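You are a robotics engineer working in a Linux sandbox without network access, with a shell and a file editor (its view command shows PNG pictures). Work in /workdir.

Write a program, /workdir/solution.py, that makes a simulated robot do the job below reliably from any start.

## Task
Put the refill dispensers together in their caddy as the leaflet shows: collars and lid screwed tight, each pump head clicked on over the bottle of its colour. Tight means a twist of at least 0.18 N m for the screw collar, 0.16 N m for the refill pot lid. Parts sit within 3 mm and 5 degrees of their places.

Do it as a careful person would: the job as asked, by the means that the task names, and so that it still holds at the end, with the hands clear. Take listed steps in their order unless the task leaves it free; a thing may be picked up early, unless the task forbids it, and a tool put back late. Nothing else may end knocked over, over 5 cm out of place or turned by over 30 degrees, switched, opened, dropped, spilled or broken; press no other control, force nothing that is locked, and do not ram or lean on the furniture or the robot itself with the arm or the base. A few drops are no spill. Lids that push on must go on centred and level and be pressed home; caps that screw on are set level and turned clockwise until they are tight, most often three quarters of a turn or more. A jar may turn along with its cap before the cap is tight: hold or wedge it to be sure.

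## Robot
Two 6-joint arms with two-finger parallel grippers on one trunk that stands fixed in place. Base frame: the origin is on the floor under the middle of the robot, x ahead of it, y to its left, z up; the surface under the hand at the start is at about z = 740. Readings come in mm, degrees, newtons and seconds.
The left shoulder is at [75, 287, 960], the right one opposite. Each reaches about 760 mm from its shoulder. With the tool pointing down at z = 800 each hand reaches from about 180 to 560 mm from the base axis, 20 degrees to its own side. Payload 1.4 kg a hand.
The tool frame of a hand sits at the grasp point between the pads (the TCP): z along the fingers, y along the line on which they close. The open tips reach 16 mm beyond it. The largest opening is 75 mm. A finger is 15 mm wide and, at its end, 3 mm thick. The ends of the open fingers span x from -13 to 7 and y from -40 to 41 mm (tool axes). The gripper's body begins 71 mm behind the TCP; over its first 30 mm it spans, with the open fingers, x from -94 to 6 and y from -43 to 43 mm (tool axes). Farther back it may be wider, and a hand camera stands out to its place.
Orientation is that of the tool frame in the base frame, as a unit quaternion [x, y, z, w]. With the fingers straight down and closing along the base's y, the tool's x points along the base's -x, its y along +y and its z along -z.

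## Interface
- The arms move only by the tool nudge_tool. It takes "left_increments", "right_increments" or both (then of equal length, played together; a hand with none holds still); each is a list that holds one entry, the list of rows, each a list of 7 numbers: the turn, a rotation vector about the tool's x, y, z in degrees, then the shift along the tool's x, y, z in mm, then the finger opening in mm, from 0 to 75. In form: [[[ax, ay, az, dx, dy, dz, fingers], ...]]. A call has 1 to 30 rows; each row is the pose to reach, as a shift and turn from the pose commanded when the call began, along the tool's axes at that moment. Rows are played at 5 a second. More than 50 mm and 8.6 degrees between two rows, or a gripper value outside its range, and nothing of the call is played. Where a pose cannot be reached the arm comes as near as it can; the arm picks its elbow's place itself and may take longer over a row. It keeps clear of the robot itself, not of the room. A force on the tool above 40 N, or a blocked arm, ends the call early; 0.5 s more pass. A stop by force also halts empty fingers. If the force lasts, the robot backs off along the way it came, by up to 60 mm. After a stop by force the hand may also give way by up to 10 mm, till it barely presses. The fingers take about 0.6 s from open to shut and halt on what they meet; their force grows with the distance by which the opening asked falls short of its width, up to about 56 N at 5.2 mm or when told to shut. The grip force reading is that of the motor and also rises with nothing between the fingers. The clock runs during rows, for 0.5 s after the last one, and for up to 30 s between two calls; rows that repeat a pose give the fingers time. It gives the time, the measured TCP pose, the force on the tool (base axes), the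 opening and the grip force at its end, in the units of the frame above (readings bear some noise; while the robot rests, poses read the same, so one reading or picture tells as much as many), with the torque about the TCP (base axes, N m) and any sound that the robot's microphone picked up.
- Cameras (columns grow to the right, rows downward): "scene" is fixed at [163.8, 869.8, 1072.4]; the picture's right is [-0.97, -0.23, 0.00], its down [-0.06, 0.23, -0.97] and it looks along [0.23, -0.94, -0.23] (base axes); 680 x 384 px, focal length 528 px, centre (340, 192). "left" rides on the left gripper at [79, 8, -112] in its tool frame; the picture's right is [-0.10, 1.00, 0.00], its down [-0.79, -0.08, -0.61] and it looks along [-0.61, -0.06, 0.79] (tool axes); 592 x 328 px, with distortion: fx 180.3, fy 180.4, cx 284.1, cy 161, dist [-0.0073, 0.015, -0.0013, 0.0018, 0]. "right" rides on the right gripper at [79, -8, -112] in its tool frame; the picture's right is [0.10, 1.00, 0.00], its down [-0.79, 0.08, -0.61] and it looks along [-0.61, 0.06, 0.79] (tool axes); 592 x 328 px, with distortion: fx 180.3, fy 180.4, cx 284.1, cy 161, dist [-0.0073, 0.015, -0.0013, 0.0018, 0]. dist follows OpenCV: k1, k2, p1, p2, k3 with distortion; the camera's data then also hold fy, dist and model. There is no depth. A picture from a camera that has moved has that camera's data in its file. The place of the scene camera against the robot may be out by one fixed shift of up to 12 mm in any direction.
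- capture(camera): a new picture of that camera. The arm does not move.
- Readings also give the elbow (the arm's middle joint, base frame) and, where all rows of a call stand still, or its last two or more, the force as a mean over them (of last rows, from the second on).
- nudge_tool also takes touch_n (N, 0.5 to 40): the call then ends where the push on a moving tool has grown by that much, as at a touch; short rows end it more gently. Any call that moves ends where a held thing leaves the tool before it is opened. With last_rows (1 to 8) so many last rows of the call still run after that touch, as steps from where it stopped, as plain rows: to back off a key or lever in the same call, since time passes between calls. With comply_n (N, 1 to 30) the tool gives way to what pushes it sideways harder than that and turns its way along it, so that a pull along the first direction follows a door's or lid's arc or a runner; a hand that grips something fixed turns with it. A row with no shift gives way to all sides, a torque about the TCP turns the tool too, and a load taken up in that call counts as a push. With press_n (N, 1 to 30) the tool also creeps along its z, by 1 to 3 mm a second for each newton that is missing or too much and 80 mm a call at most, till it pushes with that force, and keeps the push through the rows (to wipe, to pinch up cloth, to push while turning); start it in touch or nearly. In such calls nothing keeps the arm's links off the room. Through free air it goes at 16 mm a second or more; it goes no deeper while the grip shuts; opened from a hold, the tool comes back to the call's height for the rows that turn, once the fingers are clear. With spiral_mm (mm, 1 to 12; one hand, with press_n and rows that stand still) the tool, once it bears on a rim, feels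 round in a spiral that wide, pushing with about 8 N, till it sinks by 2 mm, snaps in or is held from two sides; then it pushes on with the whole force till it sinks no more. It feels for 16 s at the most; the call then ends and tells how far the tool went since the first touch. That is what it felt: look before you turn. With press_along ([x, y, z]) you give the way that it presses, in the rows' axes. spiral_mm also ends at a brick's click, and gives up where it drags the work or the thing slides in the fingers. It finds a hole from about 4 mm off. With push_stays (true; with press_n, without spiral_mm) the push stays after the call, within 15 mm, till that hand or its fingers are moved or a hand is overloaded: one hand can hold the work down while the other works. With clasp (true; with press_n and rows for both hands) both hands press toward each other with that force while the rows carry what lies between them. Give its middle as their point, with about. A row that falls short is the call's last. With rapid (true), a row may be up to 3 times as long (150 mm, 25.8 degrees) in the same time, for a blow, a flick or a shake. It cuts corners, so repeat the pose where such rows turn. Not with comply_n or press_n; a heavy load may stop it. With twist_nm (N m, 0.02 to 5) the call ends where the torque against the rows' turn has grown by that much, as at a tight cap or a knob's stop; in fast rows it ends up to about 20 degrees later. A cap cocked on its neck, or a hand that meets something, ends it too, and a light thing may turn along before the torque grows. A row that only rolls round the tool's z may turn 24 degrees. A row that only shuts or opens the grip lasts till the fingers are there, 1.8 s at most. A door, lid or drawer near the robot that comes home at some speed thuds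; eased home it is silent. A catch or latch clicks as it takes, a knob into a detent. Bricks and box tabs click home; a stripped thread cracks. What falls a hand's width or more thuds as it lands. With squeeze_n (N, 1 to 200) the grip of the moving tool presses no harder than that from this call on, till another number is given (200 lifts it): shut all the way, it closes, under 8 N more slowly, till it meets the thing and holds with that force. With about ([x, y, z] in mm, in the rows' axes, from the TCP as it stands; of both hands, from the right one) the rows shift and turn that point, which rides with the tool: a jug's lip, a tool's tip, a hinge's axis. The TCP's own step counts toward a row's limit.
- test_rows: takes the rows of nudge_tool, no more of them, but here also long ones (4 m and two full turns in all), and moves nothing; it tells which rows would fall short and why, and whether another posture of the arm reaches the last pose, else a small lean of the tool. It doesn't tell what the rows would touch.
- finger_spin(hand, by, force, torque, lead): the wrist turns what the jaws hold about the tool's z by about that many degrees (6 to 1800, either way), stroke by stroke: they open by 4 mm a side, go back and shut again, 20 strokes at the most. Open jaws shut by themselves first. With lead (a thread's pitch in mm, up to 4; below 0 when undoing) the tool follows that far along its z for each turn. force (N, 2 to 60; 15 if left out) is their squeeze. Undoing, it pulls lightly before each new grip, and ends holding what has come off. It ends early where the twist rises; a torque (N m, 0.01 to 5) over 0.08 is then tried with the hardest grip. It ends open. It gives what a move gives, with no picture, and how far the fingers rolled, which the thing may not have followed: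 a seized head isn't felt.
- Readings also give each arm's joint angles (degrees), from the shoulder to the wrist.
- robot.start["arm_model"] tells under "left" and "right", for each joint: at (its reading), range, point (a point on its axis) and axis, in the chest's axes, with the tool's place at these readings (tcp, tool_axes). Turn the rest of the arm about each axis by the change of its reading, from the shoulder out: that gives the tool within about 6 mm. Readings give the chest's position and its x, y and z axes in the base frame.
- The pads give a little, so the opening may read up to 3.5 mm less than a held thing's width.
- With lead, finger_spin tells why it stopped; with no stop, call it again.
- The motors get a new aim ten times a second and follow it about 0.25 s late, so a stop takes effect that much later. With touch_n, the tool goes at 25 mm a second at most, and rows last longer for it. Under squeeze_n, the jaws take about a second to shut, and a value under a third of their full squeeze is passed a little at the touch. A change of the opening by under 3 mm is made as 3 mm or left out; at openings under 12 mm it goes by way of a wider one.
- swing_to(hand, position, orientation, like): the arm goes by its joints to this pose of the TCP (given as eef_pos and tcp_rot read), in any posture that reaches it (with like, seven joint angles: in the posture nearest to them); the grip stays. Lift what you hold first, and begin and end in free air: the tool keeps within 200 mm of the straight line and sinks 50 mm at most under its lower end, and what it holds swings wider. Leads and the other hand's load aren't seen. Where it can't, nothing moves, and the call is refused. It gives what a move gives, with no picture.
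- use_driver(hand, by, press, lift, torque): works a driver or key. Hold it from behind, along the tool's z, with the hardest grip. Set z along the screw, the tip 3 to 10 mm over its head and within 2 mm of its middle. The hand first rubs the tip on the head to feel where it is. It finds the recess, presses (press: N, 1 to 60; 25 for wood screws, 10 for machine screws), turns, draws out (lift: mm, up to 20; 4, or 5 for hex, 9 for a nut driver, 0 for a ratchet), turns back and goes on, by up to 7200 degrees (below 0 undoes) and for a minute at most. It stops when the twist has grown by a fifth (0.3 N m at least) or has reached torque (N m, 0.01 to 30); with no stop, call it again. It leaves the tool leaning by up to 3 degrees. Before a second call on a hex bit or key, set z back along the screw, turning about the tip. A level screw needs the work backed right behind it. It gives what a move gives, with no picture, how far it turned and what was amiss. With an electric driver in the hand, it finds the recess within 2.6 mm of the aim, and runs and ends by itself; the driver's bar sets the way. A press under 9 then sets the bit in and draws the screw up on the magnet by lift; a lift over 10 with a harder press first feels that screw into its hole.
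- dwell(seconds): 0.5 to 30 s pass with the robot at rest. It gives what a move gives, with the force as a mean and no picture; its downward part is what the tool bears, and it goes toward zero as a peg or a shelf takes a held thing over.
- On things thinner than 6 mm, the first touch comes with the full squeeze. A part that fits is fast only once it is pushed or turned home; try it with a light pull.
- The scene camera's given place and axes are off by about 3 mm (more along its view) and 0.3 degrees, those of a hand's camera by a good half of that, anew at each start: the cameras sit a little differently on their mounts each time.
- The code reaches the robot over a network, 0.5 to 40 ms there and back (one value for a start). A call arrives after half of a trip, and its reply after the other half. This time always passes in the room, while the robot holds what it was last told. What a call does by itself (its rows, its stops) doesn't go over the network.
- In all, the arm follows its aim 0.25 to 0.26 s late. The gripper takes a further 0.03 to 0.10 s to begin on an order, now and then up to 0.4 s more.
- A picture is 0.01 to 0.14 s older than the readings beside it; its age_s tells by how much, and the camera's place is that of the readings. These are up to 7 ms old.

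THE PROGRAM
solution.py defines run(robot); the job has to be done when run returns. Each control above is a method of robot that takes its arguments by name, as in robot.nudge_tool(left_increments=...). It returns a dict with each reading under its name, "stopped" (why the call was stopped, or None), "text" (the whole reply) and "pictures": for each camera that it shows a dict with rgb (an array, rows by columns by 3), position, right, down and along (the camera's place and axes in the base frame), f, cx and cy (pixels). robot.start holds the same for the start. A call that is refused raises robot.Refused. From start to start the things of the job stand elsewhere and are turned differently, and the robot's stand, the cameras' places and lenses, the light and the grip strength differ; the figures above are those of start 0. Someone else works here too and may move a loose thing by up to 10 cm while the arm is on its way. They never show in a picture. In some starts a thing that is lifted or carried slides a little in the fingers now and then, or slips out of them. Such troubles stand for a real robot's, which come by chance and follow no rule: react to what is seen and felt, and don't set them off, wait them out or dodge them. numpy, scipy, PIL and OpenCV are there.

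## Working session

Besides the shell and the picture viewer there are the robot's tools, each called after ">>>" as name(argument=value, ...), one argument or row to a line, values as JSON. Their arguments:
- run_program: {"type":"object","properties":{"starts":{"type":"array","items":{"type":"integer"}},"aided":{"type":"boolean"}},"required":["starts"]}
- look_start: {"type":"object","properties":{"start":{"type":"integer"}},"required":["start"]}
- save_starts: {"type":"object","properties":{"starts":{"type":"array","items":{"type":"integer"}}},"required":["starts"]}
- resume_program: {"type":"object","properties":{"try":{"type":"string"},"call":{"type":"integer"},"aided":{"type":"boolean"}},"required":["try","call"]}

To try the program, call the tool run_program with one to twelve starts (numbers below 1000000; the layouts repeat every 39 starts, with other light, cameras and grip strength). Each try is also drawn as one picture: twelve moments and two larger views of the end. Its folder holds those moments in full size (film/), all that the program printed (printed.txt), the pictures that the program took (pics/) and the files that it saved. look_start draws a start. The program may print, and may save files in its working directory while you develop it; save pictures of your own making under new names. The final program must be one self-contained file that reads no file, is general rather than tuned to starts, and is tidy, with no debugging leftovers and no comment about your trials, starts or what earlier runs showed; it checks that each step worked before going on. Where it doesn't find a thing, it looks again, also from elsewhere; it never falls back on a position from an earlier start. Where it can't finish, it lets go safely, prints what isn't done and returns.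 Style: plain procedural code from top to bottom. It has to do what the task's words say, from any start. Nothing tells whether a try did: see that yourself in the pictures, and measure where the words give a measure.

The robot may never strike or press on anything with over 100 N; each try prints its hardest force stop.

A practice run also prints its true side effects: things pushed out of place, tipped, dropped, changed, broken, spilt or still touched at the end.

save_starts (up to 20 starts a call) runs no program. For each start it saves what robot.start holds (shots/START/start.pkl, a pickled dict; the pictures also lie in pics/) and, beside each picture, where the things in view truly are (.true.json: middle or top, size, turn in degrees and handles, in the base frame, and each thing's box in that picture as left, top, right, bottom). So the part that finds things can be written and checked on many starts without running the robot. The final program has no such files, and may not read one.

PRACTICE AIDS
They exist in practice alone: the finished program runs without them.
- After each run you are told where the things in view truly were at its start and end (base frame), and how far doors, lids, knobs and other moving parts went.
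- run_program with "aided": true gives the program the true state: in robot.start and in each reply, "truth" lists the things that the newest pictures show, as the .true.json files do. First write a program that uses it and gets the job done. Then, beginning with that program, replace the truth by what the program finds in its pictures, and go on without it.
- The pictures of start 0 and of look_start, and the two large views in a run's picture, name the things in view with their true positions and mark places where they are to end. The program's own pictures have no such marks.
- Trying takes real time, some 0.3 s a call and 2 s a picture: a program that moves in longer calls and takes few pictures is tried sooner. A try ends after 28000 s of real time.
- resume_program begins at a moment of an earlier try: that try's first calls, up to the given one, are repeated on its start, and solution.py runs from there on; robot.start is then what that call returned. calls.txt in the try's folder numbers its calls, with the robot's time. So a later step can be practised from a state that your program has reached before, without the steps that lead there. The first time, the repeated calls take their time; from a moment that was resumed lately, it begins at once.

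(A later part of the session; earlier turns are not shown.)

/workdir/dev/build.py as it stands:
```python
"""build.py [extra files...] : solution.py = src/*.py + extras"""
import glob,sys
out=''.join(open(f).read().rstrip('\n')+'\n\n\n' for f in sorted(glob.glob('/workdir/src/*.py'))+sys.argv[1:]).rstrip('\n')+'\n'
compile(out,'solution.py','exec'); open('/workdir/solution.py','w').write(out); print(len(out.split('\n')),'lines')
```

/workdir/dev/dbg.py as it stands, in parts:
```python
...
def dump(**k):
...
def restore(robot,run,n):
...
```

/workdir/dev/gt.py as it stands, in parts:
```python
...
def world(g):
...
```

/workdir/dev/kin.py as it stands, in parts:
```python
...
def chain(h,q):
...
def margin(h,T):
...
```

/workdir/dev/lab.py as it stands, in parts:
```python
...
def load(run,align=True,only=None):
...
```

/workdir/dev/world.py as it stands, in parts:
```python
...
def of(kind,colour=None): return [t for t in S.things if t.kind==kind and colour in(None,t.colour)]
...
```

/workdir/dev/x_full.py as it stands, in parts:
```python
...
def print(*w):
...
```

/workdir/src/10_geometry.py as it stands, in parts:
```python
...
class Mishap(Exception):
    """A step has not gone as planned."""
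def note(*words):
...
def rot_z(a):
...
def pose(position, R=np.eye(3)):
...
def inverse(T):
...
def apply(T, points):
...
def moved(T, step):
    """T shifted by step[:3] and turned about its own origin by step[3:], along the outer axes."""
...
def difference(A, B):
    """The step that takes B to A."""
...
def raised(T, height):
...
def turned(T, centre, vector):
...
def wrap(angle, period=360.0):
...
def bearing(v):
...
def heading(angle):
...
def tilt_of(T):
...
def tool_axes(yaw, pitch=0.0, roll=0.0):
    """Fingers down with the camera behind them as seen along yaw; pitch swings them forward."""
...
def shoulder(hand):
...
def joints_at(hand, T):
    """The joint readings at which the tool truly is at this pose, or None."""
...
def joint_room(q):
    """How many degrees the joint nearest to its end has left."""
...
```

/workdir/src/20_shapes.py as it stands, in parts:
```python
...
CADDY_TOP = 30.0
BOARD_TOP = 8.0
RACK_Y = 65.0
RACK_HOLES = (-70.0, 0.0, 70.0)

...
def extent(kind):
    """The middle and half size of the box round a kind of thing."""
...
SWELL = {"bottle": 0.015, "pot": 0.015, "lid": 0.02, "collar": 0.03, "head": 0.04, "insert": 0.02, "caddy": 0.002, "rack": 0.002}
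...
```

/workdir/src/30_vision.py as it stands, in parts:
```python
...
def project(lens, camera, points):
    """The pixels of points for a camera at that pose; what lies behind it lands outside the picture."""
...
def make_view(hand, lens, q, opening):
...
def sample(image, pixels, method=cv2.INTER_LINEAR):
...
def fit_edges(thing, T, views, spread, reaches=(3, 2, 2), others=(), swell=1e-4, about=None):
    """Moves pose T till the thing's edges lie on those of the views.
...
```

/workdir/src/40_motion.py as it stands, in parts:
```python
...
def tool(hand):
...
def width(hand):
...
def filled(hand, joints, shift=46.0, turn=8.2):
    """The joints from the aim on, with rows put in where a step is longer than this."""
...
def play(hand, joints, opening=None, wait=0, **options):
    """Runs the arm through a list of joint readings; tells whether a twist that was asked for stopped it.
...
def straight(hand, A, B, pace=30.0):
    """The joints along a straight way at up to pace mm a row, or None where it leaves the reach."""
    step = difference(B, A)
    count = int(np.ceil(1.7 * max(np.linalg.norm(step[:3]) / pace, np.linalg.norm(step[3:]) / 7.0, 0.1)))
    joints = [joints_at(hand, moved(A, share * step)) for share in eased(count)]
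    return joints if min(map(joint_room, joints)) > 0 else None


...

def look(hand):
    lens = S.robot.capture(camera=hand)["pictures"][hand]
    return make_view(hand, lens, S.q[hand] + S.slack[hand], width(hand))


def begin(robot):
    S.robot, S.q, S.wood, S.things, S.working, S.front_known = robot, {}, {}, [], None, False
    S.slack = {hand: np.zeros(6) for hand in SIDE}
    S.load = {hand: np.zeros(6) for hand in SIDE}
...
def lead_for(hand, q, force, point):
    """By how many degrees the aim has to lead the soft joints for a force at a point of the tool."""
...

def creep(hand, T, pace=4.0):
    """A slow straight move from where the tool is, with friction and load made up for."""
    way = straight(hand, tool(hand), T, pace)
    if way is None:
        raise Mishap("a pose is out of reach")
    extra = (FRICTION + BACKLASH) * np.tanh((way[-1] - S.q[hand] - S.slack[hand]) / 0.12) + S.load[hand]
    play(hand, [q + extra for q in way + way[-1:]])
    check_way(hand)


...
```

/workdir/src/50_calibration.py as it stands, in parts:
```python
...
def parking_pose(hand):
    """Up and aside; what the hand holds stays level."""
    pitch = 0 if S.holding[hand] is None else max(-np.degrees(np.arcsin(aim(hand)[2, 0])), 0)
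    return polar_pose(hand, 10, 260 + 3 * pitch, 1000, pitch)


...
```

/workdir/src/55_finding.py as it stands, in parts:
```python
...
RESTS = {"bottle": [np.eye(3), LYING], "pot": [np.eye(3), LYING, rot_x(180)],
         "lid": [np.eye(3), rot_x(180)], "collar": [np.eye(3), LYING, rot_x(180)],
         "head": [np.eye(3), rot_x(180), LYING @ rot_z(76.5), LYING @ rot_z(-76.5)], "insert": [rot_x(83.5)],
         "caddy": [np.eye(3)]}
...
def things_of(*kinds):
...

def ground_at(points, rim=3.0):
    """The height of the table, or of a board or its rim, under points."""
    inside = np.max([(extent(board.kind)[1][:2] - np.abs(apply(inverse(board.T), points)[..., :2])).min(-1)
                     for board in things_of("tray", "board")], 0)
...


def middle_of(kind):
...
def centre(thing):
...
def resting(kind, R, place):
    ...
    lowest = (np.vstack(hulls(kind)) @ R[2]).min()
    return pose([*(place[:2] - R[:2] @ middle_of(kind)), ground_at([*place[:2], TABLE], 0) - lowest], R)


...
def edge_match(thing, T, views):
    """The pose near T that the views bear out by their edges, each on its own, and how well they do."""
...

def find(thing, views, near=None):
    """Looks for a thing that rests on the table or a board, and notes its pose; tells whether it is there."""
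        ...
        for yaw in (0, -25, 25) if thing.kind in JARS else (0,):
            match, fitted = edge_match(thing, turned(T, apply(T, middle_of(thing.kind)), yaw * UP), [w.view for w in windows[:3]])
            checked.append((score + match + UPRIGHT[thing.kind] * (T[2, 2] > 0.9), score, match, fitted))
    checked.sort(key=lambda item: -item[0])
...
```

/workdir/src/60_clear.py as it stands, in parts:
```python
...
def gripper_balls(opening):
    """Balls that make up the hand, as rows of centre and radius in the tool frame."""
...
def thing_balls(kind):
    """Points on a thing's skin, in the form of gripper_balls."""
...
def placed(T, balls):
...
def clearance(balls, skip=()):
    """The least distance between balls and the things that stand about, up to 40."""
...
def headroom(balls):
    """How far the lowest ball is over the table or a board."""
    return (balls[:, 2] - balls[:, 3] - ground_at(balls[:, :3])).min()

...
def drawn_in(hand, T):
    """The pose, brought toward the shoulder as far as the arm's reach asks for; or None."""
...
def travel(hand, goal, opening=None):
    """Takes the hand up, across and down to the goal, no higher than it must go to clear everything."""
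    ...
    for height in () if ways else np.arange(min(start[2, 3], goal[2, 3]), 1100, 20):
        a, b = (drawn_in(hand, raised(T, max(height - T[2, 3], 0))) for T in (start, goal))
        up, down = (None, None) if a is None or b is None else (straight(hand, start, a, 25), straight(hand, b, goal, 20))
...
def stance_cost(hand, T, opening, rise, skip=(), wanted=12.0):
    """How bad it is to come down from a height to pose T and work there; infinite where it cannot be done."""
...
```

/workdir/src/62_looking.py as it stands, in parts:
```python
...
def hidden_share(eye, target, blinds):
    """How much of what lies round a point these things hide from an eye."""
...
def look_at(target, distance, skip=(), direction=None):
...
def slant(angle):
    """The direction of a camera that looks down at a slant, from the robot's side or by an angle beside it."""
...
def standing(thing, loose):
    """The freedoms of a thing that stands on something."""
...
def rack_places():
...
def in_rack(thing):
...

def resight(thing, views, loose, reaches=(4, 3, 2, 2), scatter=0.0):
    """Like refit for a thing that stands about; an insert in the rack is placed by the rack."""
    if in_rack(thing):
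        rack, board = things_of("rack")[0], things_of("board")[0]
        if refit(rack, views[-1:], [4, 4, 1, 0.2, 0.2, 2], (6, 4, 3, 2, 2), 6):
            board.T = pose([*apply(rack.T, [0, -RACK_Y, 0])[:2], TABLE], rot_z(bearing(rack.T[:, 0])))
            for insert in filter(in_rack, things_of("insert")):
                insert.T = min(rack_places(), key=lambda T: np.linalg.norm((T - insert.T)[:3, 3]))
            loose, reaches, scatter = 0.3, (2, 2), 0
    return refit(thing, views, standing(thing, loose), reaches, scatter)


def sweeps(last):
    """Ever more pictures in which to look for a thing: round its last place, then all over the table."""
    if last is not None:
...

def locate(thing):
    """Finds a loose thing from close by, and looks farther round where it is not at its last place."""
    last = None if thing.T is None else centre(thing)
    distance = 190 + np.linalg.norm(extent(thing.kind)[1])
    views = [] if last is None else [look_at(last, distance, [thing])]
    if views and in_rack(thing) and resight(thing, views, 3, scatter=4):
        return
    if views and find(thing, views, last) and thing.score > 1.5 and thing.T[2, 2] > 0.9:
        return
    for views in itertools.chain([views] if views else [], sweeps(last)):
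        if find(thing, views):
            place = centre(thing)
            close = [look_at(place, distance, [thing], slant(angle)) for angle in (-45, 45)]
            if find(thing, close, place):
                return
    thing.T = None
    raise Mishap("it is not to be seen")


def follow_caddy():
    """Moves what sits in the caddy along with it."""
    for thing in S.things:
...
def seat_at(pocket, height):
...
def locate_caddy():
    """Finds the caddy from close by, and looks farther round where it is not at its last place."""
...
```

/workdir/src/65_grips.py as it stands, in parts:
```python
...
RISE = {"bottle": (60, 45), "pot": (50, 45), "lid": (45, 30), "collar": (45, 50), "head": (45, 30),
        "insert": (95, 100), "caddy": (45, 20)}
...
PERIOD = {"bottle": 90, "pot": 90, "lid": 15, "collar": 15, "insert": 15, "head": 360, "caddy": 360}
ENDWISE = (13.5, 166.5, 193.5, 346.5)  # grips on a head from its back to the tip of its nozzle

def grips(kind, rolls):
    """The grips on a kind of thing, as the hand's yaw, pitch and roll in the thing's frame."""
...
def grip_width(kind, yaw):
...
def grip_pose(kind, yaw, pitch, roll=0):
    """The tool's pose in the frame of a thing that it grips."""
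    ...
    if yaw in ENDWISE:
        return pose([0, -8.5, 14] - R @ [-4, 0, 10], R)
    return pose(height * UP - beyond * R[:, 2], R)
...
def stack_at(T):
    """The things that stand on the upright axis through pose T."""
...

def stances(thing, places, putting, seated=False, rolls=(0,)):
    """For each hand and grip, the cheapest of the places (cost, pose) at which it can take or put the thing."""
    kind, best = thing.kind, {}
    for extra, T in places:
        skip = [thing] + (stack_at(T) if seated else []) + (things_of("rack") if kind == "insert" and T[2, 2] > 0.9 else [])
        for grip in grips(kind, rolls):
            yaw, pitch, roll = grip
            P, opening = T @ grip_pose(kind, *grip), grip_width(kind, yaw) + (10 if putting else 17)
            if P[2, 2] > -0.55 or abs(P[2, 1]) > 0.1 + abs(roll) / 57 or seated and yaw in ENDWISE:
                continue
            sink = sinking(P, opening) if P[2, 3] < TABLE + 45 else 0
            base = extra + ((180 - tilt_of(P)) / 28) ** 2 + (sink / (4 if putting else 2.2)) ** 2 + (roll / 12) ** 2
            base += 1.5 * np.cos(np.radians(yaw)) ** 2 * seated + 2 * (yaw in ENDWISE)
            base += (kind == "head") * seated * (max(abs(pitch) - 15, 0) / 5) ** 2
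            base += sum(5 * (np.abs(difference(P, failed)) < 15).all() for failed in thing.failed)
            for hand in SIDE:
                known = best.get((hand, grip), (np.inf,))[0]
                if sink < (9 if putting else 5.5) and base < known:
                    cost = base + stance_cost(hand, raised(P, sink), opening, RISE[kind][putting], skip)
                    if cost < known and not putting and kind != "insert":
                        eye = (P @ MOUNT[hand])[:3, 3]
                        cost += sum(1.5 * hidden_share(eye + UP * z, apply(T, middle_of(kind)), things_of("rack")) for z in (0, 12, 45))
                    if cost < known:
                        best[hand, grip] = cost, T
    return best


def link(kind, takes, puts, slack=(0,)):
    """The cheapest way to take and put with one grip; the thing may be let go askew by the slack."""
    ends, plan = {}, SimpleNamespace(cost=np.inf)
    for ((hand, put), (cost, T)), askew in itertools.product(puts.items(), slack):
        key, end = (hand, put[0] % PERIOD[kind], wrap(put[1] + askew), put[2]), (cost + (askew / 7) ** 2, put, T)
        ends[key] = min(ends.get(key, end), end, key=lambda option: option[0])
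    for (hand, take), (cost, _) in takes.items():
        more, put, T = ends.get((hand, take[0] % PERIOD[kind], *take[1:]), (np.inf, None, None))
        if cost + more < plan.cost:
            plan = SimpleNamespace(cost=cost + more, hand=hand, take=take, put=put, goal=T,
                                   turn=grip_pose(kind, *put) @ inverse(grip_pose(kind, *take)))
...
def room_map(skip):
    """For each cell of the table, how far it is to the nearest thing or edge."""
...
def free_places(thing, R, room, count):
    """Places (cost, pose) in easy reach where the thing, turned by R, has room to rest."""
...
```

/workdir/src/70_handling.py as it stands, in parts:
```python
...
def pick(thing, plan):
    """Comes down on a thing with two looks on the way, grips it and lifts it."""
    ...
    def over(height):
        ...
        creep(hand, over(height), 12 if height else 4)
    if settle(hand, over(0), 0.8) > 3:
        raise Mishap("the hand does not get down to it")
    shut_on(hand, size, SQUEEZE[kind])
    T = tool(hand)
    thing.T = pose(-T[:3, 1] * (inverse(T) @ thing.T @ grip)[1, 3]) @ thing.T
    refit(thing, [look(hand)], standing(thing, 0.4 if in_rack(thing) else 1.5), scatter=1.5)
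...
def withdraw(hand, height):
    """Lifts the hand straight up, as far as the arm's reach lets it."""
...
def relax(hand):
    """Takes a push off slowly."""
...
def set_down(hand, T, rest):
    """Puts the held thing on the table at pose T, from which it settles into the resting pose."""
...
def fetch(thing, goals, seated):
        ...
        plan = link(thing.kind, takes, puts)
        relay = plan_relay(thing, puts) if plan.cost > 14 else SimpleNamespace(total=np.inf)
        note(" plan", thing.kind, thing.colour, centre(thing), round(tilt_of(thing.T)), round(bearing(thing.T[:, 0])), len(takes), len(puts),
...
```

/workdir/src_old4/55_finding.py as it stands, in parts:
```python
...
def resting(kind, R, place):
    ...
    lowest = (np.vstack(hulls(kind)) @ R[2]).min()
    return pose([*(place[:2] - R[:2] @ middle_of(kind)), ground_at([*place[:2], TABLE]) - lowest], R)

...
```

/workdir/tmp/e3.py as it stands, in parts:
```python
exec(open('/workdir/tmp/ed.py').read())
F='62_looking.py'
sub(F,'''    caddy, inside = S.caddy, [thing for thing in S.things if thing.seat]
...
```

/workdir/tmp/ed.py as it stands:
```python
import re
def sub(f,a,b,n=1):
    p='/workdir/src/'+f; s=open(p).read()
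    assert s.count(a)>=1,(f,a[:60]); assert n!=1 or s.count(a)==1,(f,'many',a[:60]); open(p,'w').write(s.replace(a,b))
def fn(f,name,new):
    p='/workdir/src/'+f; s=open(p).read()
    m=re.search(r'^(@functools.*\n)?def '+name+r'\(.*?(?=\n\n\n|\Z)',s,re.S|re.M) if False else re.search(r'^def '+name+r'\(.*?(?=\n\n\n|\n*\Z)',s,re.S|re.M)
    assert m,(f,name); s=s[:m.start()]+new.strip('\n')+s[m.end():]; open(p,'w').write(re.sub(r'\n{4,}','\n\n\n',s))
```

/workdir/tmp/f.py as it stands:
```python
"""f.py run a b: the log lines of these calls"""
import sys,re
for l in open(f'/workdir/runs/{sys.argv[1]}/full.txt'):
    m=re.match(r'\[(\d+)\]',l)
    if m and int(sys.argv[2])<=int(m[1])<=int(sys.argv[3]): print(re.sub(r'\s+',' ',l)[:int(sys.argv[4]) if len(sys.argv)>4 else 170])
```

```bash
cd /workdir; export OMP_NUM_THREADS=1 OPENBLAS_NUM_THREADS=1; cp -r src src_029; cat > tmp/e1.py <<'E'
exec(open('/workdir/tmp/ed.py').read())
sub('50_calibration.py','260 + 3 * pitch, 1000, pitch','250 + 3 * pitch, 970, pitch')
sub('60_clear.py','''a, b = (drawn_in(hand, raised(T, max(height - T[2, 3], 0))) for T in (start, goal))''',
 '''a, b = (drawn_in(hand, raised(T, height - T[2, 3])) if height > T[2, 3] else T for T in (start, goal))''')
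sub('40_motion.py','''    return joints if min(map(joint_room, joints)) > 0 else None''',
 '''    return joints if min(map(joint_room, joints)) > np.clip(joint_room(joints_at(hand, A)) - 0.5, -1.8, 0) else None''')
fn('40_motion.py','look','''
def look(hand):
    lens = S.robot.capture(camera=hand)["pictures"][hand]
    for holder, thing in S.holding.items():
        if thing is not None:
            thing.T = tool(holder) @ thing.held
    return make_view(hand, lens, S.q[hand] + S.slack[hand], width(hand))
''')
sub('40_motion.py','def creep(hand, T, pace=4.0):','def creep(hand, T, pace=4.0, bias=0.0):')
sub('40_motion.py','/ 0.12) + S.load[hand]','/ 0.12) + S.load[hand] + bias')
fn('40_motion.py','settle','''
def settle(hand, T, tolerance=0.7, point=np.zeros(3), tries=7):
    """Creeps till a point that rides with the tool lies where pose T puts it; gives the miss."""
    bias = np.zeros(6)
    for attempt in range(tries + 1):
        miss = np.linalg.norm((apply(tool(hand), point) - apply(T, point)) * [1, 1, 0.5])
        if miss < tolerance or attempt == tries or attempt > 3 and miss > 3:
            return miss
        creep(hand, T, bias=bias)
        bias = np.clip(bias + 0.6 * (joints_at(hand, T) - S.q[hand] - S.slack[hand]), -0.5, 0.5)
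''')
fn('55_finding.py','ground_at','''
def ground_at(points, margin=0.0):
    """The height of the table or a board under points, or that of a board's rim where it is within the margin."""
    inside = np.max([(extent(board.kind)[1][:2] - np.abs(apply(inverse(board.T), points)[..., :2])).min(-1)
                     for board in things_of("tray", "board")], 0)
    return TABLE + np.where(np.abs(inside - 2) < margin, BOARD_RIM, BOARD_TOP * (inside > 0))
''')
sub('20_shapes.py','BOARD_TOP = 8.0\n','BOARD_TOP = 8.0\nBOARD_RIM = 11.0\n')
sub('55_finding.py','ground_at([*place[:2], TABLE], 0)','ground_at([*place[:2], TABLE])')
sub('60_clear.py','ground_at(balls[:, :3])).min()','ground_at(balls[:, :3], 5)).min()')
# inserts
fn('62_looking.py','refit','''
def refit(thing, views, spread, reaches=(4, 3, 2, 2), scatter=0.0, about=None):
    """Fits a thing anew near where it is thought to be; tells whether the views bear that out, None where they hide it."""
    others = [other for other in things_of("rack", *RESTS) if other is not thing]
    shifts = [np.zeros(3)] + [scatter * heading(angle) for angle in range(0, 360, 60) if scatter]
    starts = [moved(thing.T, np.r_[shift, 0, 0, yaw]) for shift in shifts for yaw in ((0, -8, 8) if thing.kind == "head" else (0,))]
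    fits = [fit_edges(thing, T, views, spread, reaches, others, SWELL[thing.kind], about) for T in starts]
    fit = max(fits, key=lambda fit: fit.match - 0.012 * np.linalg.norm((fit.T - thing.T)[:3, 3]))
    note("  refit", thing.kind, fit.count, round(fit.match, 2), round(fit.size, 3), difference(fit.T, thing.T))
    if fit.count < 12:
        return None
    if fit.match < (0.55 if thing.kind in ("caddy", "rack") else 0.45):
        return False
    thing.T, thing.match = fit.T, fit.match
    if thing is S.caddy:
        follow_caddy()
    return True
''')
fn('62_looking.py','resight','''
def resight(thing, views, loose, reaches=(4, 3, 2, 2), scatter=0.0):
    """Like refit for a thing that stands about; an insert in the rack is placed by the rack."""
    if in_rack(thing):
        rack, board = things_of("rack")[0], things_of("board")[0]
        rack.T = board.T @ pose([0, RACK_Y, BOARD_TOP])
        if refit(rack, views[-1:], [4, 4, 1, 0.2, 0.2, 2], (6, 4, 3, 2, 2), 6):
            board.T = pose([*apply(rack.T, [0, -RACK_Y, 0])[:2], TABLE], rot_z(bearing(rack.T[:, 0])))
            for insert in filter(in_rack, things_of("insert")):
                insert.T = min(rack_places(), key=lambda T: np.linalg.norm((T - insert.T)[:3, 3]))
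            sight = pose(thing.T[:3, 3], rot_z(bearing((thing.T - views[-1].camera)[:, 3])))
            return refit(thing, views, [0.3, 1.5, 0.3, 0.1, 0.1, 0.01], (3, 2, 2), about=sight)
    return refit(thing, views, standing(thing, loose), reaches, scatter)
''')
fn('62_looking.py','locate','''
def locate(thing):
    """Finds a loose thing from close by, and looks farther round where it is not at its last place."""
    last, views = None if thing.T is None else centre(thing), []
    distance = 190 + np.linalg.norm(extent(thing.kind)[1])
    for direction in () if last is None else (None, slant(-45), slant(45)) if in_rack(thing) else (None,):
        views.append(look_at(last, distance, [thing], direction))
        if in_rack(thing) and resight(thing, views[-1:], 3, scatter=4):
            return
    if views and find(thing, views, last) and thing.score > 1.5 and thing.T[2, 2] > 0.9:
        return
    for views in itertools.chain([views] if views else [], sweeps(last)):
        if find(thing, views):
            place = centre(thing)
            close = [look_at(place, distance, [thing], slant(angle)) for angle in (-45, 45)]
            if find(thing, close, place):
                return
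    if thing.T is not None and not in_rack(thing):
        thing.T = None
    raise Mishap("it is not to be seen")
''')
E
python3 tmp/e1.py; grep -n "sinking(" src/*.py; python3 tmp/f.py 029_start54 596 645 260 | head -20; cat dev/world.py
```

```text
src/65_grips.py:35:def sinking(T, opening):
src/65_grips.py:55:            sink = sinking(P, opening) if P[2, 3] < TABLE + 45 else 0
src/70_handling.py:56:        return raised(thing.T @ grip, height + sinking(thing.T @ grip, size + 17))
src/70_handling.py:130:    T = raised(T, sinking(T @ inverse(thing.held), width(hand) + 12))
[596] press 17 [ -1.52 -1.28 111.58 -0.52 0.58 -0.19] True 
[600] refit caddy 350 0.86 0.0 [-0.72 0.26 0. 0.01 -0. -0.01] 
[600] refit bottle 68 0.88 0.014 [ 0.25 0.16 0.04 -0. 0.01 -0.23] 
[600] refit head 70 0.93 -0.023 [ 0.15 -0.44 0.64 0.13 0.16 -1.19] 
[600] seat True [ 0.15 -0.44 0.64 0.13 0.16 -1.19] 
[600] == checkpoint 600 the blue head on its bottle 60 
[600] STEP the blue head on its bottle 
[602] find head blue [(0.92, 0.73, [556.0, -354.0], 180), (0.73, 0.73, [557.0, -354.0], 0), (0.74, 0.68, [565.0, -357.0], 90), (0.45, 0.67, [552.0, -346.0], 90)] 
[602] find head blue [(0.92, 0.73, [556.0, -354.0], 180), (0.73, 0.73, [557.0, -354.0], 0), (0.74, 0.68, [565.0, -357.0], 90), (0.45, 0.67, [552.0, -346.0], 90)] 
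[606] find head blue [(0.88, 0.73, [556.0, -354.0], 180), (0.77, 0.72, [556.0, -354.0], 0), (0.59, 0.68, [564.0, -358.0], 90), (0.52, 0.68, [551.0, -348.0], 90)] 
[606] plan head blue [ 555.61 -354.14 749. ] 180 144 8 61 [((6.1), 'right', (262, (-180.0), 0), (262, (-180.0), 0), ([ 390., -435., 758.]))] 136.06499437252873 
[608] refit head 89 0.98 -0.013 [ 0.8 -0.13 -0. 0. 0.01 -0.97] 
[608] refit head 89 0.98 -0.013 [ 0. -0. -0. 0. 0.01 0.07] 
[610] refit head 90 0.97 -0.033 [ 0. -0.34 -0.02 0. 0.01 0.77] 
[610] refit head 178 0.92 -0.026 [-0.02 0.17 -0.14 0. 0.01 -0.79] 
[619] refit head 65 0.91 -0.028 [-1.29 1.58 -0.02 0. -0. 0.39] 
[619] shut 17.0 [-0.45 1.89 3.84 0.02 0.08 -0.42] 
[621] load head 69 0.74 -0.019 [-0.16 0.2 0.05 0.03 0.04 -0.23] 16.8 
[623] load head 72 0.68 -0.02 [ 0. 0.11 0.01 0.07 0.01 -0.35] 16.8 
[629] find head blue [(0.84, 0.78, [391.0, -436.0], 0), (0.85, 0.76, [391.0, -435.0], 180), (0.56, 0.73, [391.0, -426.0], 90), (0.47, 0.69, [397.0, -443.0], 90)] 
KINDS={'bottle caddy':('caddy',None),'cleanser dispenser':('bottle','green'),'toner dispenser':('bottle','blue'),'lotion dispenser':('bottle','pink'),'refill pot':('pot','gold'),'refill pot lid':('lid','gold'),'screw collar':('collar','gold'),'pump head':('head',None),'pump insert':('insert','white'),'pump board':('board',None),'bottle board':('tray',None)}
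def against(th,truth):
    ts=[t for n,L in truth.items() for t in L if n in KINDS and KINDS[n][0]==th.kind and KINDS[n][1] in (None,th.colour)]
    if not ts or th.T is None: return None
    c=apply(th.T,extent(th.kind)[0]); t=min(ts,key=lambda t:np.linalg.norm((c-t['centre'])[:2]))
    per={'bottle':90,'pot':90,'head':360,'caddy':360,'board':360,'tray':360}.get(th.kind,1e-3)
    return np.r_[c-t['centre'],wrap(bearing(th.T[:,0])-t['yaw'],per),tilt_of(th.T)-t['tilt']]
def of(kind,colour=None): return [t for t in S.things if t.kind==kind and colour in(None,t.colour)]
def alignment(D):
    """true frame -> my frame, from the things as they were just before being gripped"""
    caps=[l for l in D['log'] if l['call']=='capture']; P=[];Q=[]
    for c,d in zip(caps,caps[1:]):
        for t,u in zip(c['things'],d['things']):
            if t[4] is None and u[4] is not None and t[3] is not None or (t[1]=='caddy' and t[4] is None and c['n']%5==0 and c['n']>100):
                ce=apply(t[3],extent(t[1])[0]); tr=[x['centre'] for x in c['truth'] if KINDS.get(x['name'],(0,))[0]==t[1] and np.linalg.norm(x['centre']-ce)<28]
                if tr: P.append(tr[0]); Q.append(ce)
    P=np.array(P);Q=np.array(Q); w=np.ones(len(P))
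    for _ in range(6):
        p=(P*w[:,None]).sum(0)/w.sum(); q=(Q*w[:,None]).sum(0)/w.sum(); a=P-p;b=Q-q
        yaw=np.degrees(np.arctan2((w*(a[:,0]*b[:,1]-a[:,1]*b[:,0])).sum(),(w*(a[:,:2]*b[:,:2]).sum(1)).sum()))
        A=pose((q-rot_z(yaw)@p)*[1,1,0],rot_z(yaw)); r=np.linalg.norm((apply(A,P)-Q)[:,:2],axis=1); w=1/(1+(r/1.5)**2)
    return A,np.median(r)
```

```bash
cd /workdir; export OMP_NUM_THREADS=1 OPENBLAS_NUM_THREADS=1; cat >> dev/world.py <<'E'
def state(run,n):
    vars(S).update(pickle.load(open(f'/workdir/runs/{run}/state_{n}.pkl','rb')))
    global NUMBERS; NUMBERS=itertools.count(1000)
def steps_of(run):
    import re
    return [(int(m[1]),m[2]) for m in re.finditer(r'checkpoint (\d+) (.*) \d+ ',open(f'/workdir/runs/{run}/full.txt').read())]
def as_at(v):
    """things as known at view v"""
    for num,kind,col,T,held,seat in v.things:
        t=[t for t in S.things if t.number==num][0]; t.T,t.held,t.seat=T,held,seat
E
cat > tmp/s1.py <<'E'
exec(open('/workdir/dev/lab.py').read()); exec(open('/workdir/dev/world.py').read())
import re
def note(*w): pass
def socket(T,views):
    top=apply(T,middle_of('head'))+9*UP; out=[]
    circle=np.array([heading(a) for a in range(0,360,30)])
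    for v in views:
        inner,outer=(sample(v.image,project(v.lens,v.camera,top+r*circle)).sum(1) for r in (1.5,6))
        out.append(np.percentile(inner,25)/np.median(outer))
    return np.round(out,2)
for run in sys.argv[1:]:
    txt=open(f'/workdir/runs/{run}/full.txt').read()
    F=sorted({(int(m[1]),m[2]) for m in re.finditer(r'\[(\d+)\]   find head (\w+)',txt) if int(m[1])>100})
    if not F: continue
    D,V=load(run,False,[n for n,_ in F]); V={v.n:v for v in V}; state(run,steps_of(run)[-1][0])
    for n,col in F:
        v=V[n]; as_at(v); th=of('head',col)[0]
        if not find(th,[v]): print(run,n,col,'none'); continue
        tr=min((t for t in v.truth if t['name']=='pump head'),key=lambda t:np.linalg.norm(t['centre']-centre(th)))
        print(run[-7:],n,col,'true',tr['tilt'],'fit',round(tilt_of(th.T)),socket(th.T,[v]),round(np.linalg.norm(v.camera[:3,3]-centre(th))))
E
python3 tmp/s1.py 029_start54 029_start39 029_start44 029_start49 029_start55 026_start44 026_start69 026_start55
```

```text
Traceback (most recent call last):
  File "/workdir/tmp/s1.py", line 15, in <module>
    D,V=load(run,False,[n for n,_ in F]); V={v.n:v for v in V}; state(run,steps_of(run)[-1][0])
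                                                                          ~~~~~~~~~~~~~^^^^
IndexError: list index out of range
```

```bash
cd /workdir; export OMP_NUM_THREADS=1 OPENBLAS_NUM_THREADS=1; sed -i 's/checkpoint (\\d+) (.\*) \\d+ /checkpoint (\\d+) (.*) \\d+/' dev/world.py; grep -n checkpoint dev/world.py; python3 tmp/s1.py 029_start54 029_start39 029_start44 029_start49 029_start55 026_start44 026_start69 026_start55
```

```text
28:    return [(int(m[1]),m[2]) for m in re.finditer(r'checkpoint (\d+) (.*) \d+',open(f'/workdir/runs/{run}/full.txt').read())]
start54 568 green true 0 fit 0 [0.99] 215
start54 602 blue true 180 fit 180 [0.09] 209
start54 606 blue true 180 fit 180 [0.08] 210
start54 629 blue true 180 fit 0 [0.1] 211
start54 758 blue true 180 fit 180 [0.06] 212
start54 762 blue true 180 fit 180 [0.06] 211
start54 779 blue true 180 fit 180 [0.07] 213
start54 783 blue true 180 fit 180 [0.07] 211
start54 802 blue true 180 fit 180 [0.09] 213
start54 806 blue true 180 fit 180 [0.05] 211
start54 824 blue true 180 fit 180 [0.09] 213
start54 828 blue true 180 fit 0 [0.08] 212
start54 978 blue true 180 fit 180 [0.15] 211
start54 982 blue true 180 fit 180 [0.08] 213
start54 1007 blue true 90 fit 90 [1.02] 208
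start54 1011 blue true 90 fit 90 [1.03] 210
start54 1024 blue true 90 fit 90 [1.02] 212
start54 1028 blue true 90 fit 90 [1.04] 210
start54 1051 blue true 0 fit 0 [0.99] 209
start54 1095 pink true 0 fit 0 [0.98] 212
start39 586 green true 0 fit 0 [0.97] 212
start39 616 blue true 0 fit 0 [0.99] 214
start39 643 pink true 0 fit 0 [0.99] 213
start44 560 green true 0 fit 0 [0.99] 214
start44 587 blue true 0 fit 0 [0.97] 214
start44 619 pink true 0 fit 0 [0.99] 214
start44 635 pink true 0 fit 0 [1.] 215
start44 651 pink true 0 fit 0 [1.03] 215
start44 659 pink true 0 fit 0 [0.98] 212
start44 678 pink true 0 fit 0 [0.97] 211
start49 584 green true 0 fit 0 [0.97] 212
start49 623 blue true 0 fit 0 [0.98] 212
start49 659 pink true 0 fit 0 [0.99] 214
start55 747 green true 0 fit 0 [1.01] 217
start55 776 blue true 0 fit 0 [1.02] 214
start55 810 pink true 90 fit 90 [0.98] 212
start55 814 pink true 90 fit 90 [1.04] 212
start55 829 pink true 90 fit 90 [0.96] 212
start55 833 pink true 90 fit 90 [1.08] 212
start55 847 pink true 90 fit 90 [1.06] 212
start55 851 pink true 90 fit 90 [1.02] 211
start55 866 pink true 90 fit 90 [1.07] 218
start55 870 pink true 90 fit 90 [1.05] 212
start55 885 pink true 90 fit 90 [0.99] 212
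start55 889 pink true 90 fit 90 [1.07] 211
start55 901 pink true 90 fit 90 [1.06] 214
start55 905 pink true 90 fit 90 [1.03] 212
start44 610 green true 0 fit 0 [0.99] 215
start44 687 blue true 0 fit 0 [0.99] 209
start44 772 blue true 0 fit 0 [0.97] 209
start44 843 blue true 0 fit 0 [0.99] 209
start44 847 blue true 0 fit 0 [0.97] 207
start44 855 blue true 0 fit 0 [0.99] 199
start44 859 blue true 0 fit 0 [0.98] 209
start44 932 blue true 0 fit 0 [0.98] 208
start44 1005 blue true 0 fit 0 [0.99] 209
start44 1009 blue true 0 fit 0 [0.98] 207
start69 585 green true 0 fit 0 [1.] 214
start69 599 green true 0 fit 0 [1.] 215
start69 639 blue true 0 fit 0 [0.99] 217
start69 653 blue true 0 fit 0 [1.01] 215
start69 668 blue true 0 fit 0 [1.01] 213
start69 672 blue true 0 fit 0 [1.] 217
start69 682 blue true 0 fit 0 [1.] 213
start69 686 blue true 0 fit 0 [0.99] 216
start69 696 blue true 0 fit 0 [1.01] 213
start69 700 blue true 0 fit 0 [1.] 216
start69 710 blue true 0 fit 0 [1.01] 212
start55 577 green true 0 fit 0 [0.98] 215
start55 592 green true 0 fit 0 [0.98] 214
start55 628 blue true 0 fit 0 [1.02] 215
start55 678 pink true 90 fit 90 [1.03] 211
start55 682 pink true 90 fit 90 [1.02] 213
start55 696 pink true 90 fit 90 [0.99] 213
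start55 700 pink true 90 fit 90 [1.03] 213
start55 720 pink true 90 fit 90 [1.01] 211
start55 724 pink true 90 fit 90 [1.1] 210
start55 738 pink true 90 fit 90 [1.03] 210
start55 742 pink true 90 fit 90 [1.03] 209
start55 756 pink true 90 fit 90 [1.01] 209
start55 760 pink true 90 fit 90 [1.06] 209
start55 783 pink true 90 fit 90 [1.23] 206
start55 787 pink true 90 fit 90 [1.1] 207
start55 802 pink true 90 fit 90 [1.14] 210
start55 806 pink true 90 fit 90 [1.1] 208
```

```bash
cd /workdir; export OMP_NUM_THREADS=1 OPENBLAS_NUM_THREADS=1; cat > tmp/e2.py <<'E'
exec(open('/workdir/tmp/ed.py').read())
sub('55_finding.py','''def find(thing, views, near=None):''','''def shows_socket(T, views):
    """Whether the upper end of a head that stands at pose T has the dark hole in it."""
    top, circle = apply(T, middle_of("head")) + 9 * UP, np.array([heading(angle) for angle in range(0, 360, 30)])
    lights = [[sample(view.image, project(view.lens, view.camera, top + radius * circle)).sum(1) for radius in (1.5, 6)] for view in views]
    return np.median([np.percentile(inner, 25) / (np.median(outer) + 1) for inner, outer in lights]) < 0.55


def find(thing, views, near=None):''')
sub('55_finding.py','''            match, fitted = edge_match(thing, turned(T, apply(T, middle_of(thing.kind)), yaw * UP), [w.view for w in windows[:3]])
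            checked.append(''','''            best_views = [w.view for w in windows[:3]]
            match, fitted = edge_match(thing, turned(T, apply(T, middle_of(thing.kind)), yaw * UP), best_views)
            if thing.kind != "head" or abs(T[2, 2]) < 0.9 or shows_socket(fitted, best_views) == (T[2, 2] < 0):
                checked.append(''')
sub('65_grips.py','R @ [-4, 0, 10]','R @ [0, 0, 11]')
fn('65_grips.py','sinking','''
def sinking(T, size, opening):
    """By how much a pose has to be raised for the fingers to stay off the ground between two openings."""
    balls = np.vstack([gripper_balls(round(gap)) for gap in (size, (size + opening) / 2, opening)])
    return max(2.5 - headroom(placed(T, balls[balls[:, 3] == 0])), 0)
''')
fn('65_grips.py','stances','''
def stances(thing, places, putting, seated=False, rolls=(0,)):
    """For each hand and grip, the cheapest of the places (cost, pose) at which it can take or put the thing."""
    kind, best = thing.kind, {}
    for extra, T in sorted(places, key=lambda place: place[0]):
        skip = [thing] + (stack_at(T) if seated else []) + (things_of("rack") if kind == "insert" and T[2, 2] > 0.9 else [])
        for grip in grips(kind, rolls):
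            yaw, pitch, roll = grip
            P, size = T @ grip_pose(kind, *grip), grip_width(kind, yaw)
            if P[2, 2] > -0.55 or abs(P[2, 1]) > 0.1 + abs(roll) / 57 or seated and yaw in ENDWISE:
                continue
            base = extra + ((180 - tilt_of(P)) / 28) ** 2 + (roll / 12) ** 2
            base += 1.5 * np.cos(np.radians(yaw)) ** 2 * seated + 2 * (yaw in ENDWISE)
            base += (kind == "head") * seated * (max(abs(pitch) - 15, 0) / 5) ** 2
            base += sum(5 * (np.abs(difference(P, failed)) < 15).all() for failed in thing.failed)
            hands = [hand for hand in SIDE if base < best.get((hand, grip), (np.inf,))[0] and joint_room(joints_at(hand, P)) > 3]
            opening, allowed = size + (10 if putting else 17), 9 if putting or yaw in ENDWISE else 5.5
            sink = sinking(P, size, opening) if hands and P[2, 3] < TABLE + 45 else 0
            for hand in hands if sink < allowed else ():
                known = best.get((hand, grip), (np.inf,))[0]
                cost = base + (2.4 * sink / allowed) ** 2 + stance_cost(hand, raised(P, sink), opening, RISE[kind][putting], skip)
                if cost < known and not putting and kind != "insert":
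                    eye = (P @ MOUNT[hand])[:3, 3]
                    cost += sum(1.5 * hidden_share(eye + UP * z, apply(T, middle_of(kind)), things_of("rack")) for z in (0, 12, 45))
                if cost < known:
                    best[hand, grip] = cost, T
    return best


def endings(kind, puts, slack=(0,), known=()):
    """For each way to hold a thing, the cheapest of these puts and those known; it may be let go askew by the slack."""
    ends = dict(known)
    for ((hand, put), (cost, T)), askew in itertools.product(puts.items(), slack):
        key, end = (hand, put[0] % PERIOD[kind], wrap(put[1] + askew), put[2]), (cost + (askew / 7) ** 2, put, T)
        ends[key] = min(ends.get(key, end), end, key=lambda option: option[0])
    return ends
''')
fn('65_grips.py','link','''
def link(kind, takes, ends):
    """The cheapest way to take and put with one grip."""
    plan = SimpleNamespace(cost=np.inf)
    for (hand, take), (cost, _) in takes.items():
        more, put, T = ends.get((hand, take[0] % PERIOD[kind], *take[1:]), (np.inf, None, None))
        if cost + more < plan.cost:
            plan = SimpleNamespace(cost=cost + more, hand=hand, take=take, put=put, goal=T,
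                                   turn=grip_pose(kind, *put) @ inverse(grip_pose(kind, *take)))
    return plan
''')
fn('65_grips.py','plan_relay','''
def plan_relay(thing, takes, ends):
    """The best move to another place on the table, counting the moves that take the thing on from there.

    A small thing that stands far out may be taken with the fingers leaning sideways.
    """
    kind, room, best, rolls = thing.kind, room_map(thing), SimpleNamespace(cost=np.inf), (0,)
    if kind in ("lid", "collar", "head") and abs(thing.T[2, 2]) > 0.9 and all(cost > 6 for cost, _ in takes.values()):
        rolls = (0, -8, 8, -16, 16)
        takes = stances(thing, [(0, thing.T)], False, rolls=rolls)
    for rest in sorted(RESTS[kind], key=lambda R: -R[2, 2]):
        if takes and rest[2, 2] > thing.T[2, 2] - 0.2:
            yaws = range(0, PERIOD[kind] if abs(rest[2, 2]) > 0.9 else 360, 30)
            places = [(cost + 2 + link(kind, stances(thing, [(0, T)], False), ends).cost, T)
                      for yaw in yaws for cost, T in free_places(thing, rot_z(yaw) @ rest, room, 3)]
            puts = stances(thing, [place for place in places if place[0] < best.cost], True, rolls=rolls)
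            slack = (0,) if kind == "caddy" else (0, -7.5, 7.5, -15, 15)
            best = min(best, link(kind, takes, endings(kind, puts, slack)), key=lambda plan: plan.cost)
            ends = endings(kind, puts, slack, ends)
    return best


def plan_drag(thing):
    """The best hand, first pose and pull for shut fingertips that lean onto a thing from the robot's side."""
    best, points = (np.inf, None, None, None), placed(thing.T, thing_balls(thing.kind))
    for hand, aside, spin, lean in itertools.product(SIDE, (0, -15, 15, -30, 30, -45, 45), (-90, 90), (35, 45, 52, 58)):
        course = bearing(centre(thing) - shoulder(hand)) + aside
        R, pull = tool_axes(course, lean) @ rot_z(spin), -DRAG * heading(course)
        tip = np.r_[centre(thing)[:2], points[:, 2].max() + 3] + 0.25 * extent(thing.kind)[1][0] * heading(course)
        T = pose(tip - 16 * R[:, 2], R)
        cost = (aside / 30) ** 2 + (lean / 40) ** 2 + 5 * (ground_at(tip + pull) != ground_at(tip))
        cost += sum(stance_cost(hand, pose(share * pull) @ T, 0, rise, [thing], 8) for share, rise in ((0, 6), (0.5, 6), (1, 35)))
        cost += (max(8 - clearance(np.vstack([points + np.r_[share * pull, 0] for share in (0.5, 1)]), [thing]), 0) / 4) ** 2
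        best = min(best, (cost, hand, T, pull), key=lambda option: option[0])
    return best
''')
sub('65_grips.py','ENDWISE = (13.5','DRAG = 65.0\nENDWISE = (13.5')
sub('70_handling.py','sinking(thing.T @ grip, size + 17)','sinking(thing.T @ grip, size, size + 17)')
sub('70_handling.py','sinking(T @ inverse(thing.held), width(hand) + 12)','sinking(T @ inverse(thing.held), width(hand), width(hand) + 12)')
sub('70_handling.py','''    if settle(hand, over(0), 0.8) > 3:
        raise Mishap("the hand does not get down to it")
''','''    if settle(hand, over(0), 0.8) > 3:
        raise Mishap("the hand does not get down to it")
    if plan.take[0] in ENDWISE and thing.T[2, 2] < 0.9:
        creep(hand, over(-6), 2)
''')
fn('70_handling.py','fetch','''
def drag(thing):
    """Pulls a thing that cannot be gripped where it is toward the robot, with the fingertips on its top."""
    cost, hand, T, pull = plan_drag(thing)
    note(" drag", cost, hand, T, pull)
    if cost == np.inf:
        raise Mishap("no hand can get at it")
    end = pose(pull) @ T
    travel(hand, raised(end, 30), 0)
    creep(hand, raised(end, 6), 12)
    if settle(hand, raised(T, 4), 1.2, tries=4) < 4:
        way = straight(hand, T, end, 8) or [S.q[hand]]
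        play(hand, filled(hand, [q + lead_for(hand, q, -2.5 * UP, 16 * UP) for q in way[:1] * 3 + way + way[-1:]], 8, 2))
        thing.T = pose(pull) @ thing.T
        relax(hand)
    go(hand, raised(end, 8), pace=12)
    withdraw(hand, 30)


def fetch(thing, goals, seated):
    """Takes a thing up so that it can be put at one of the goals; where no grip does, it is moved on the table first."""
    kind = thing.kind
    for _ in range(6):
        locate_caddy() if thing is S.caddy else locate(thing)
        takes, ends = stances(thing, [(0, thing.T)], False), endings(kind, stances(thing, goals(), True, seated))
        plan = link(kind, takes, ends)
        relay = plan_relay(thing, takes, ends) if plan.cost > 14 else SimpleNamespace(cost=np.inf)
        note(" plan", thing.kind, thing.colour, centre(thing), round(tilt_of(thing.T)), round(bearing(thing.T[:, 0])), len(takes), len(ends),
             [(round(p.cost, 1), p.hand, p.take, p.put, p.goal[:3, 3], round(tilt_of(p.goal))) for p in (plan, relay) if hasattr(p, "hand")])
        if plan.cost < relay.cost + 6:
            pick(thing, plan)
            return plan
        if relay.cost < np.inf:
            pick(thing, relay)
            set_down(relay.hand, relay.goal @ relay.turn, relay.goal)
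        elif ends and not in_rack(thing):
            drag(thing)
        else:
            break
    raise Mishap("no grip takes it there")
''')
E
python3 tmp/e2.py; cat > tmp/p2.py <<'E'
exec(open('/workdir/dev/lab.py').read()); exec(open('/workdir/dev/world.py').read())
def note(*w): pass
def show(p): return f'{p.cost:.1f} {p.hand[0]} take {p.take} put {p.put} {p.goal[:2,3].round()} t{tilt_of(p.goal):.0f} y{bearing(p.goal[:,0]):.0f}' if hasattr(p,'hand') else '-'
def chain(th,pocket):
    for i in range(4):
        t0=time.time(); takes,ends=stances(th,[(0,th.T)],False),endings(th.kind,stances(th,[(0,seat_at(pocket,REST[th.kind]))],True,True))
        p=link(th.kind,takes,ends); r=plan_relay(th,takes,ends) if p.cost>14 else SimpleNamespace(cost=np.inf)
        print('  ',centre(th).round(),round(tilt_of(th.T)),len(takes),show(p),'|',show(r),f'{time.time()-t0:.1f}s')
        if p.cost<r.cost+6: return
        if r.cost==np.inf:
            c,h,T,pull=plan_drag(th); print('   drag',c,h,pull,None if T is None else (tilt_of(T),joints_at(h,T)))
            if T is None: return
            th.T=pose(pull)@th.T
        else: th.T=r.goal
if __name__=='__main__' and len(sys.argv)==1:
  for run,n,cap,kind,col,pocket in (('029_start54',600,606,'head','blue',1),('029_start55',807,814,'head','pink',2),('029_start42',None,None,'collar',None,0)):
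    D=pickle.load(open(f'/workdir/runs/{run}/log.pkl','rb')); st=steps_of(run)
    if n is None: state(run,st[-1][0]); th=min(of(kind),key=lambda t:np.linalg.norm(apply(inverse(of('rack')[0].T),t.T[:3,3])[1])); print(st[-2:],apply(inverse(of('rack')[0].T),th.T[:3,3]))
    else:
        state(run,n); c=[l for l in D['log'] if l['call']=='capture' and l['n']>cap][0]; as_at(SimpleNamespace(things=c['things'])); th=of(kind,col)[0]
    th.failed=[]; print(run); chain(th,pocket)
E
python3 tmp/p2.py
```

```text
029_start54
   [ 556. -354.  749.] 180 11 - | 39.0 r take (262, np.float64(-180.0), 0) put (262, np.float64(-180.0), 0) [ 390. -450.] t180 y0 16.8s
   [ 390. -450.  749.] 180 32 - | 30.0 r take (166.5, np.float64(-135.0), 0) put (166.5, np.float64(-127.5), 0) [ 292. -484.] t90 y120 12.7s
   [ 300. -480.  749.] 90 20 - | 12.9 r take (346.5, np.float64(52.5), 0) put (346.5, np.float64(45.0), 0) [ 360. -480.] t0 y0 9.1s
   [ 360. -480.  749.] 0 55 0.4 r take (278, np.float64(0.0), 0) put (278, np.float64(0.0), 0) [314. -14.] t0 y89 | - 0.3s
029_start55
   [ 282. -187.  749.] 90 5 - | 21.2 r take (13.5, np.float64(-97.5), 0) put (13.5, np.float64(-97.5), 0) [ 380. -142.] t90 y-30 10.4s
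   [ 375. -150.  757.] 90 17 - | 15.4 r take (13.5, np.float64(-45.0), 0) put (13.5, np.float64(-37.5), 0) [ 405. -375.] t0 y90 10.2s
   [ 405. -375.  749.] 0 55 1.1 r take (278, np.float64(15.0), 0) put (278, np.float64(15.0), 0) [313.  93.] t0 y90 | - 0.3s
[(343, 'a collar on the green bottle'), (384, 'the hands clear')] [41.06  1.29 -0.27]
029_start42
   [ 480. -251.  756.] 0 0 - | - 2.4s
   drag 3.5348409707922643 right [-64.32   9.37  -0.  ] (np.float64(128.0), array([ 23.84,  37.6 , 139.39, -46.56, 114.84, -74.68]))
   [ 415. -241.  756.] 0 56 2.8 r take (105, np.float64(-15.0), 0) put (240, np.float64(-15.0), 0) [312. -14.] t0 y90 | - 1.1s
```

```bash
cd /workdir; export OMP_NUM_THREADS=1 OPENBLAS_NUM_THREADS=1; cat > dev/x_res.py <<'E'
# resume at a STEP: dev/resume.txt lines "run n nsteps"
_run,_achieve,_next_of,_begin=run,achieve,next_of,begin
def run(robot):
    import re
    global achieve,next_of,begin
    opts=[]
    for line in open('/workdir/dev/resume.txt'):
        r,n,k=line.split(); n=int(n); st=pickle.load(open(f'/workdir/runs/{r}/state_{n}.pkl','rb'))
        d=sum(np.abs(np.delete(robot.start[h+'_joint angles'],2)-st['q'][h]).sum() for h in SIDE); opts.append((d,r,n,int(k)))
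    d,r,n,k=min(opts)
    txt=open(f'/workdir/runs/{r}/full.txt').read(); name=re.findall(rf'checkpoint {n} (.*) \d+',txt)[-1]
    builtins.print('resume',r,n,name,round(d,1))
    restore(robot,r,n); st=dict(on=False,k=k)
    begin=lambda robot:None
    def achieve(what,*a):
        st['on']|=what==name
        if not st['on'] or st['k']<=0: return True
        st['k']-=1; return _achieve(what,*a)
    def next_of(*a):
        try: return _next_of(*a)
        except ValueError: return None
    try: _run(None)
    except Exception: print('CRASH',traceback.format_exc()[-900:]); builtins.print(traceback.format_exc()[-700:])
    finally: dump(things=S.things)
E
printf '029_start54 600 1\n029_start55 807 1\n029_start42 343 1\n' > dev/resume.txt; python3 dev/build.py dev/dbg.py dev/x_res.py
```

```text
2226 lines
```

>>> resume_program(
  try="029_start42",
  call=343,
  aided=true,
)

```text
start 42: the program crashed; ended at 627 s after 0 calls; force stops 0; side effects: none; picture: runs/031_start42/film.png
truly, at the start (base frame, mm): bottle caddy middle [406.0, 44.0, 755.0], turned 10.0 degrees; cleanser dispenser middle [505.0, 281.0, 795.0], turned 166.0 degrees; pump insert middle [480.0, -135.0, 812.0], turned -90.0 degrees; toner dispenser middle [437.0, 420.0, 795.0], turned -109.0 degrees; pump insert middle [480.0, -205.0, 812.0], turned -90.0 degrees; lotion dispenser middle [478.0, 357.0, 795.0], turned -80.0 degrees; pump insert middle [480.0, -275.0, 812.0], turned -90.0 degrees; refill pot middle [383.0, 381.0, 776.0], turned -80.0 degrees; screw collar middle [410.0, -135.0, 756.0], turned -90.0 degrees; pump head middle [531.0, -217.0, 749.0], turned -94.0 degrees; screw collar middle [567.0, -296.0, 748.0], turned 175.0 degrees; pump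 head middle [338.0, -210.0, 757.0], turned -162.0 degrees; screw collar middle [397.0, -297.0, 756.0], turned 79.0 degrees; pump head middle [303.0, -91.0, 749.0], turned 82.0 degrees; refill pot lid middle [412.0, 321.0, 756.0], turned -107.0 degrees; bottle board middle [434.0, 349.0, 745.0], turned -80.0 degrees
truly, at the end (base frame, mm): bottle caddy middle [308.0, 79.0, 755.0], turned 91.0 degrees; cleanser dispenser middle [310.0, -13.0, 795.0], turned -179.0 degrees; pump insert middle [308.0, 112.0, 816.0], turned -88.0 degrees; toner dispenser middle [309.0, 48.0, 795.0], turned 91.0 degrees; pump insert middle [309.0, 49.0, 816.0], turned -83.0 degrees; lotion dispenser middle [308.0, 111.0, 795.0], turned -179.0 degrees; pump insert middle [311.0, -14.0, 816.0], turned -74.0 degrees; refill pot middle [307.0, 173.0, 776.0], turned 1.0 degrees; screw collar middle [410.0, -135.0, 756.0], turned -90.0 degrees; pump head middle [530.0, -217.0, 749.0], turned -94.0 degrees; screw collar middle [567.0, -296.0, 748.0], turned 175.0 degrees; pump head middle [338.0, -210.0, 757.0], turned -162.0 degrees; screw collar middle [397.0, -297.0, 756.0], turned 80.0 degrees; pump head middle [303.0, -91.0, 749.0], turned 82.0 degrees; refill pot lid middle [412.0, 321.0, 756.0], turned -107.0 degrees; bottle board middle [434.0, 349.0, 745.0], turned -80.0 degrees
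Traceback (most recent call last):
  File "solution.py", line 2213, in run
    builtins.print('resume',r,n,name,round(d,1))
    ^^^^^^^^
NameError: name 'builtins' is not defined. Did you forget to import 'builtins'?
```

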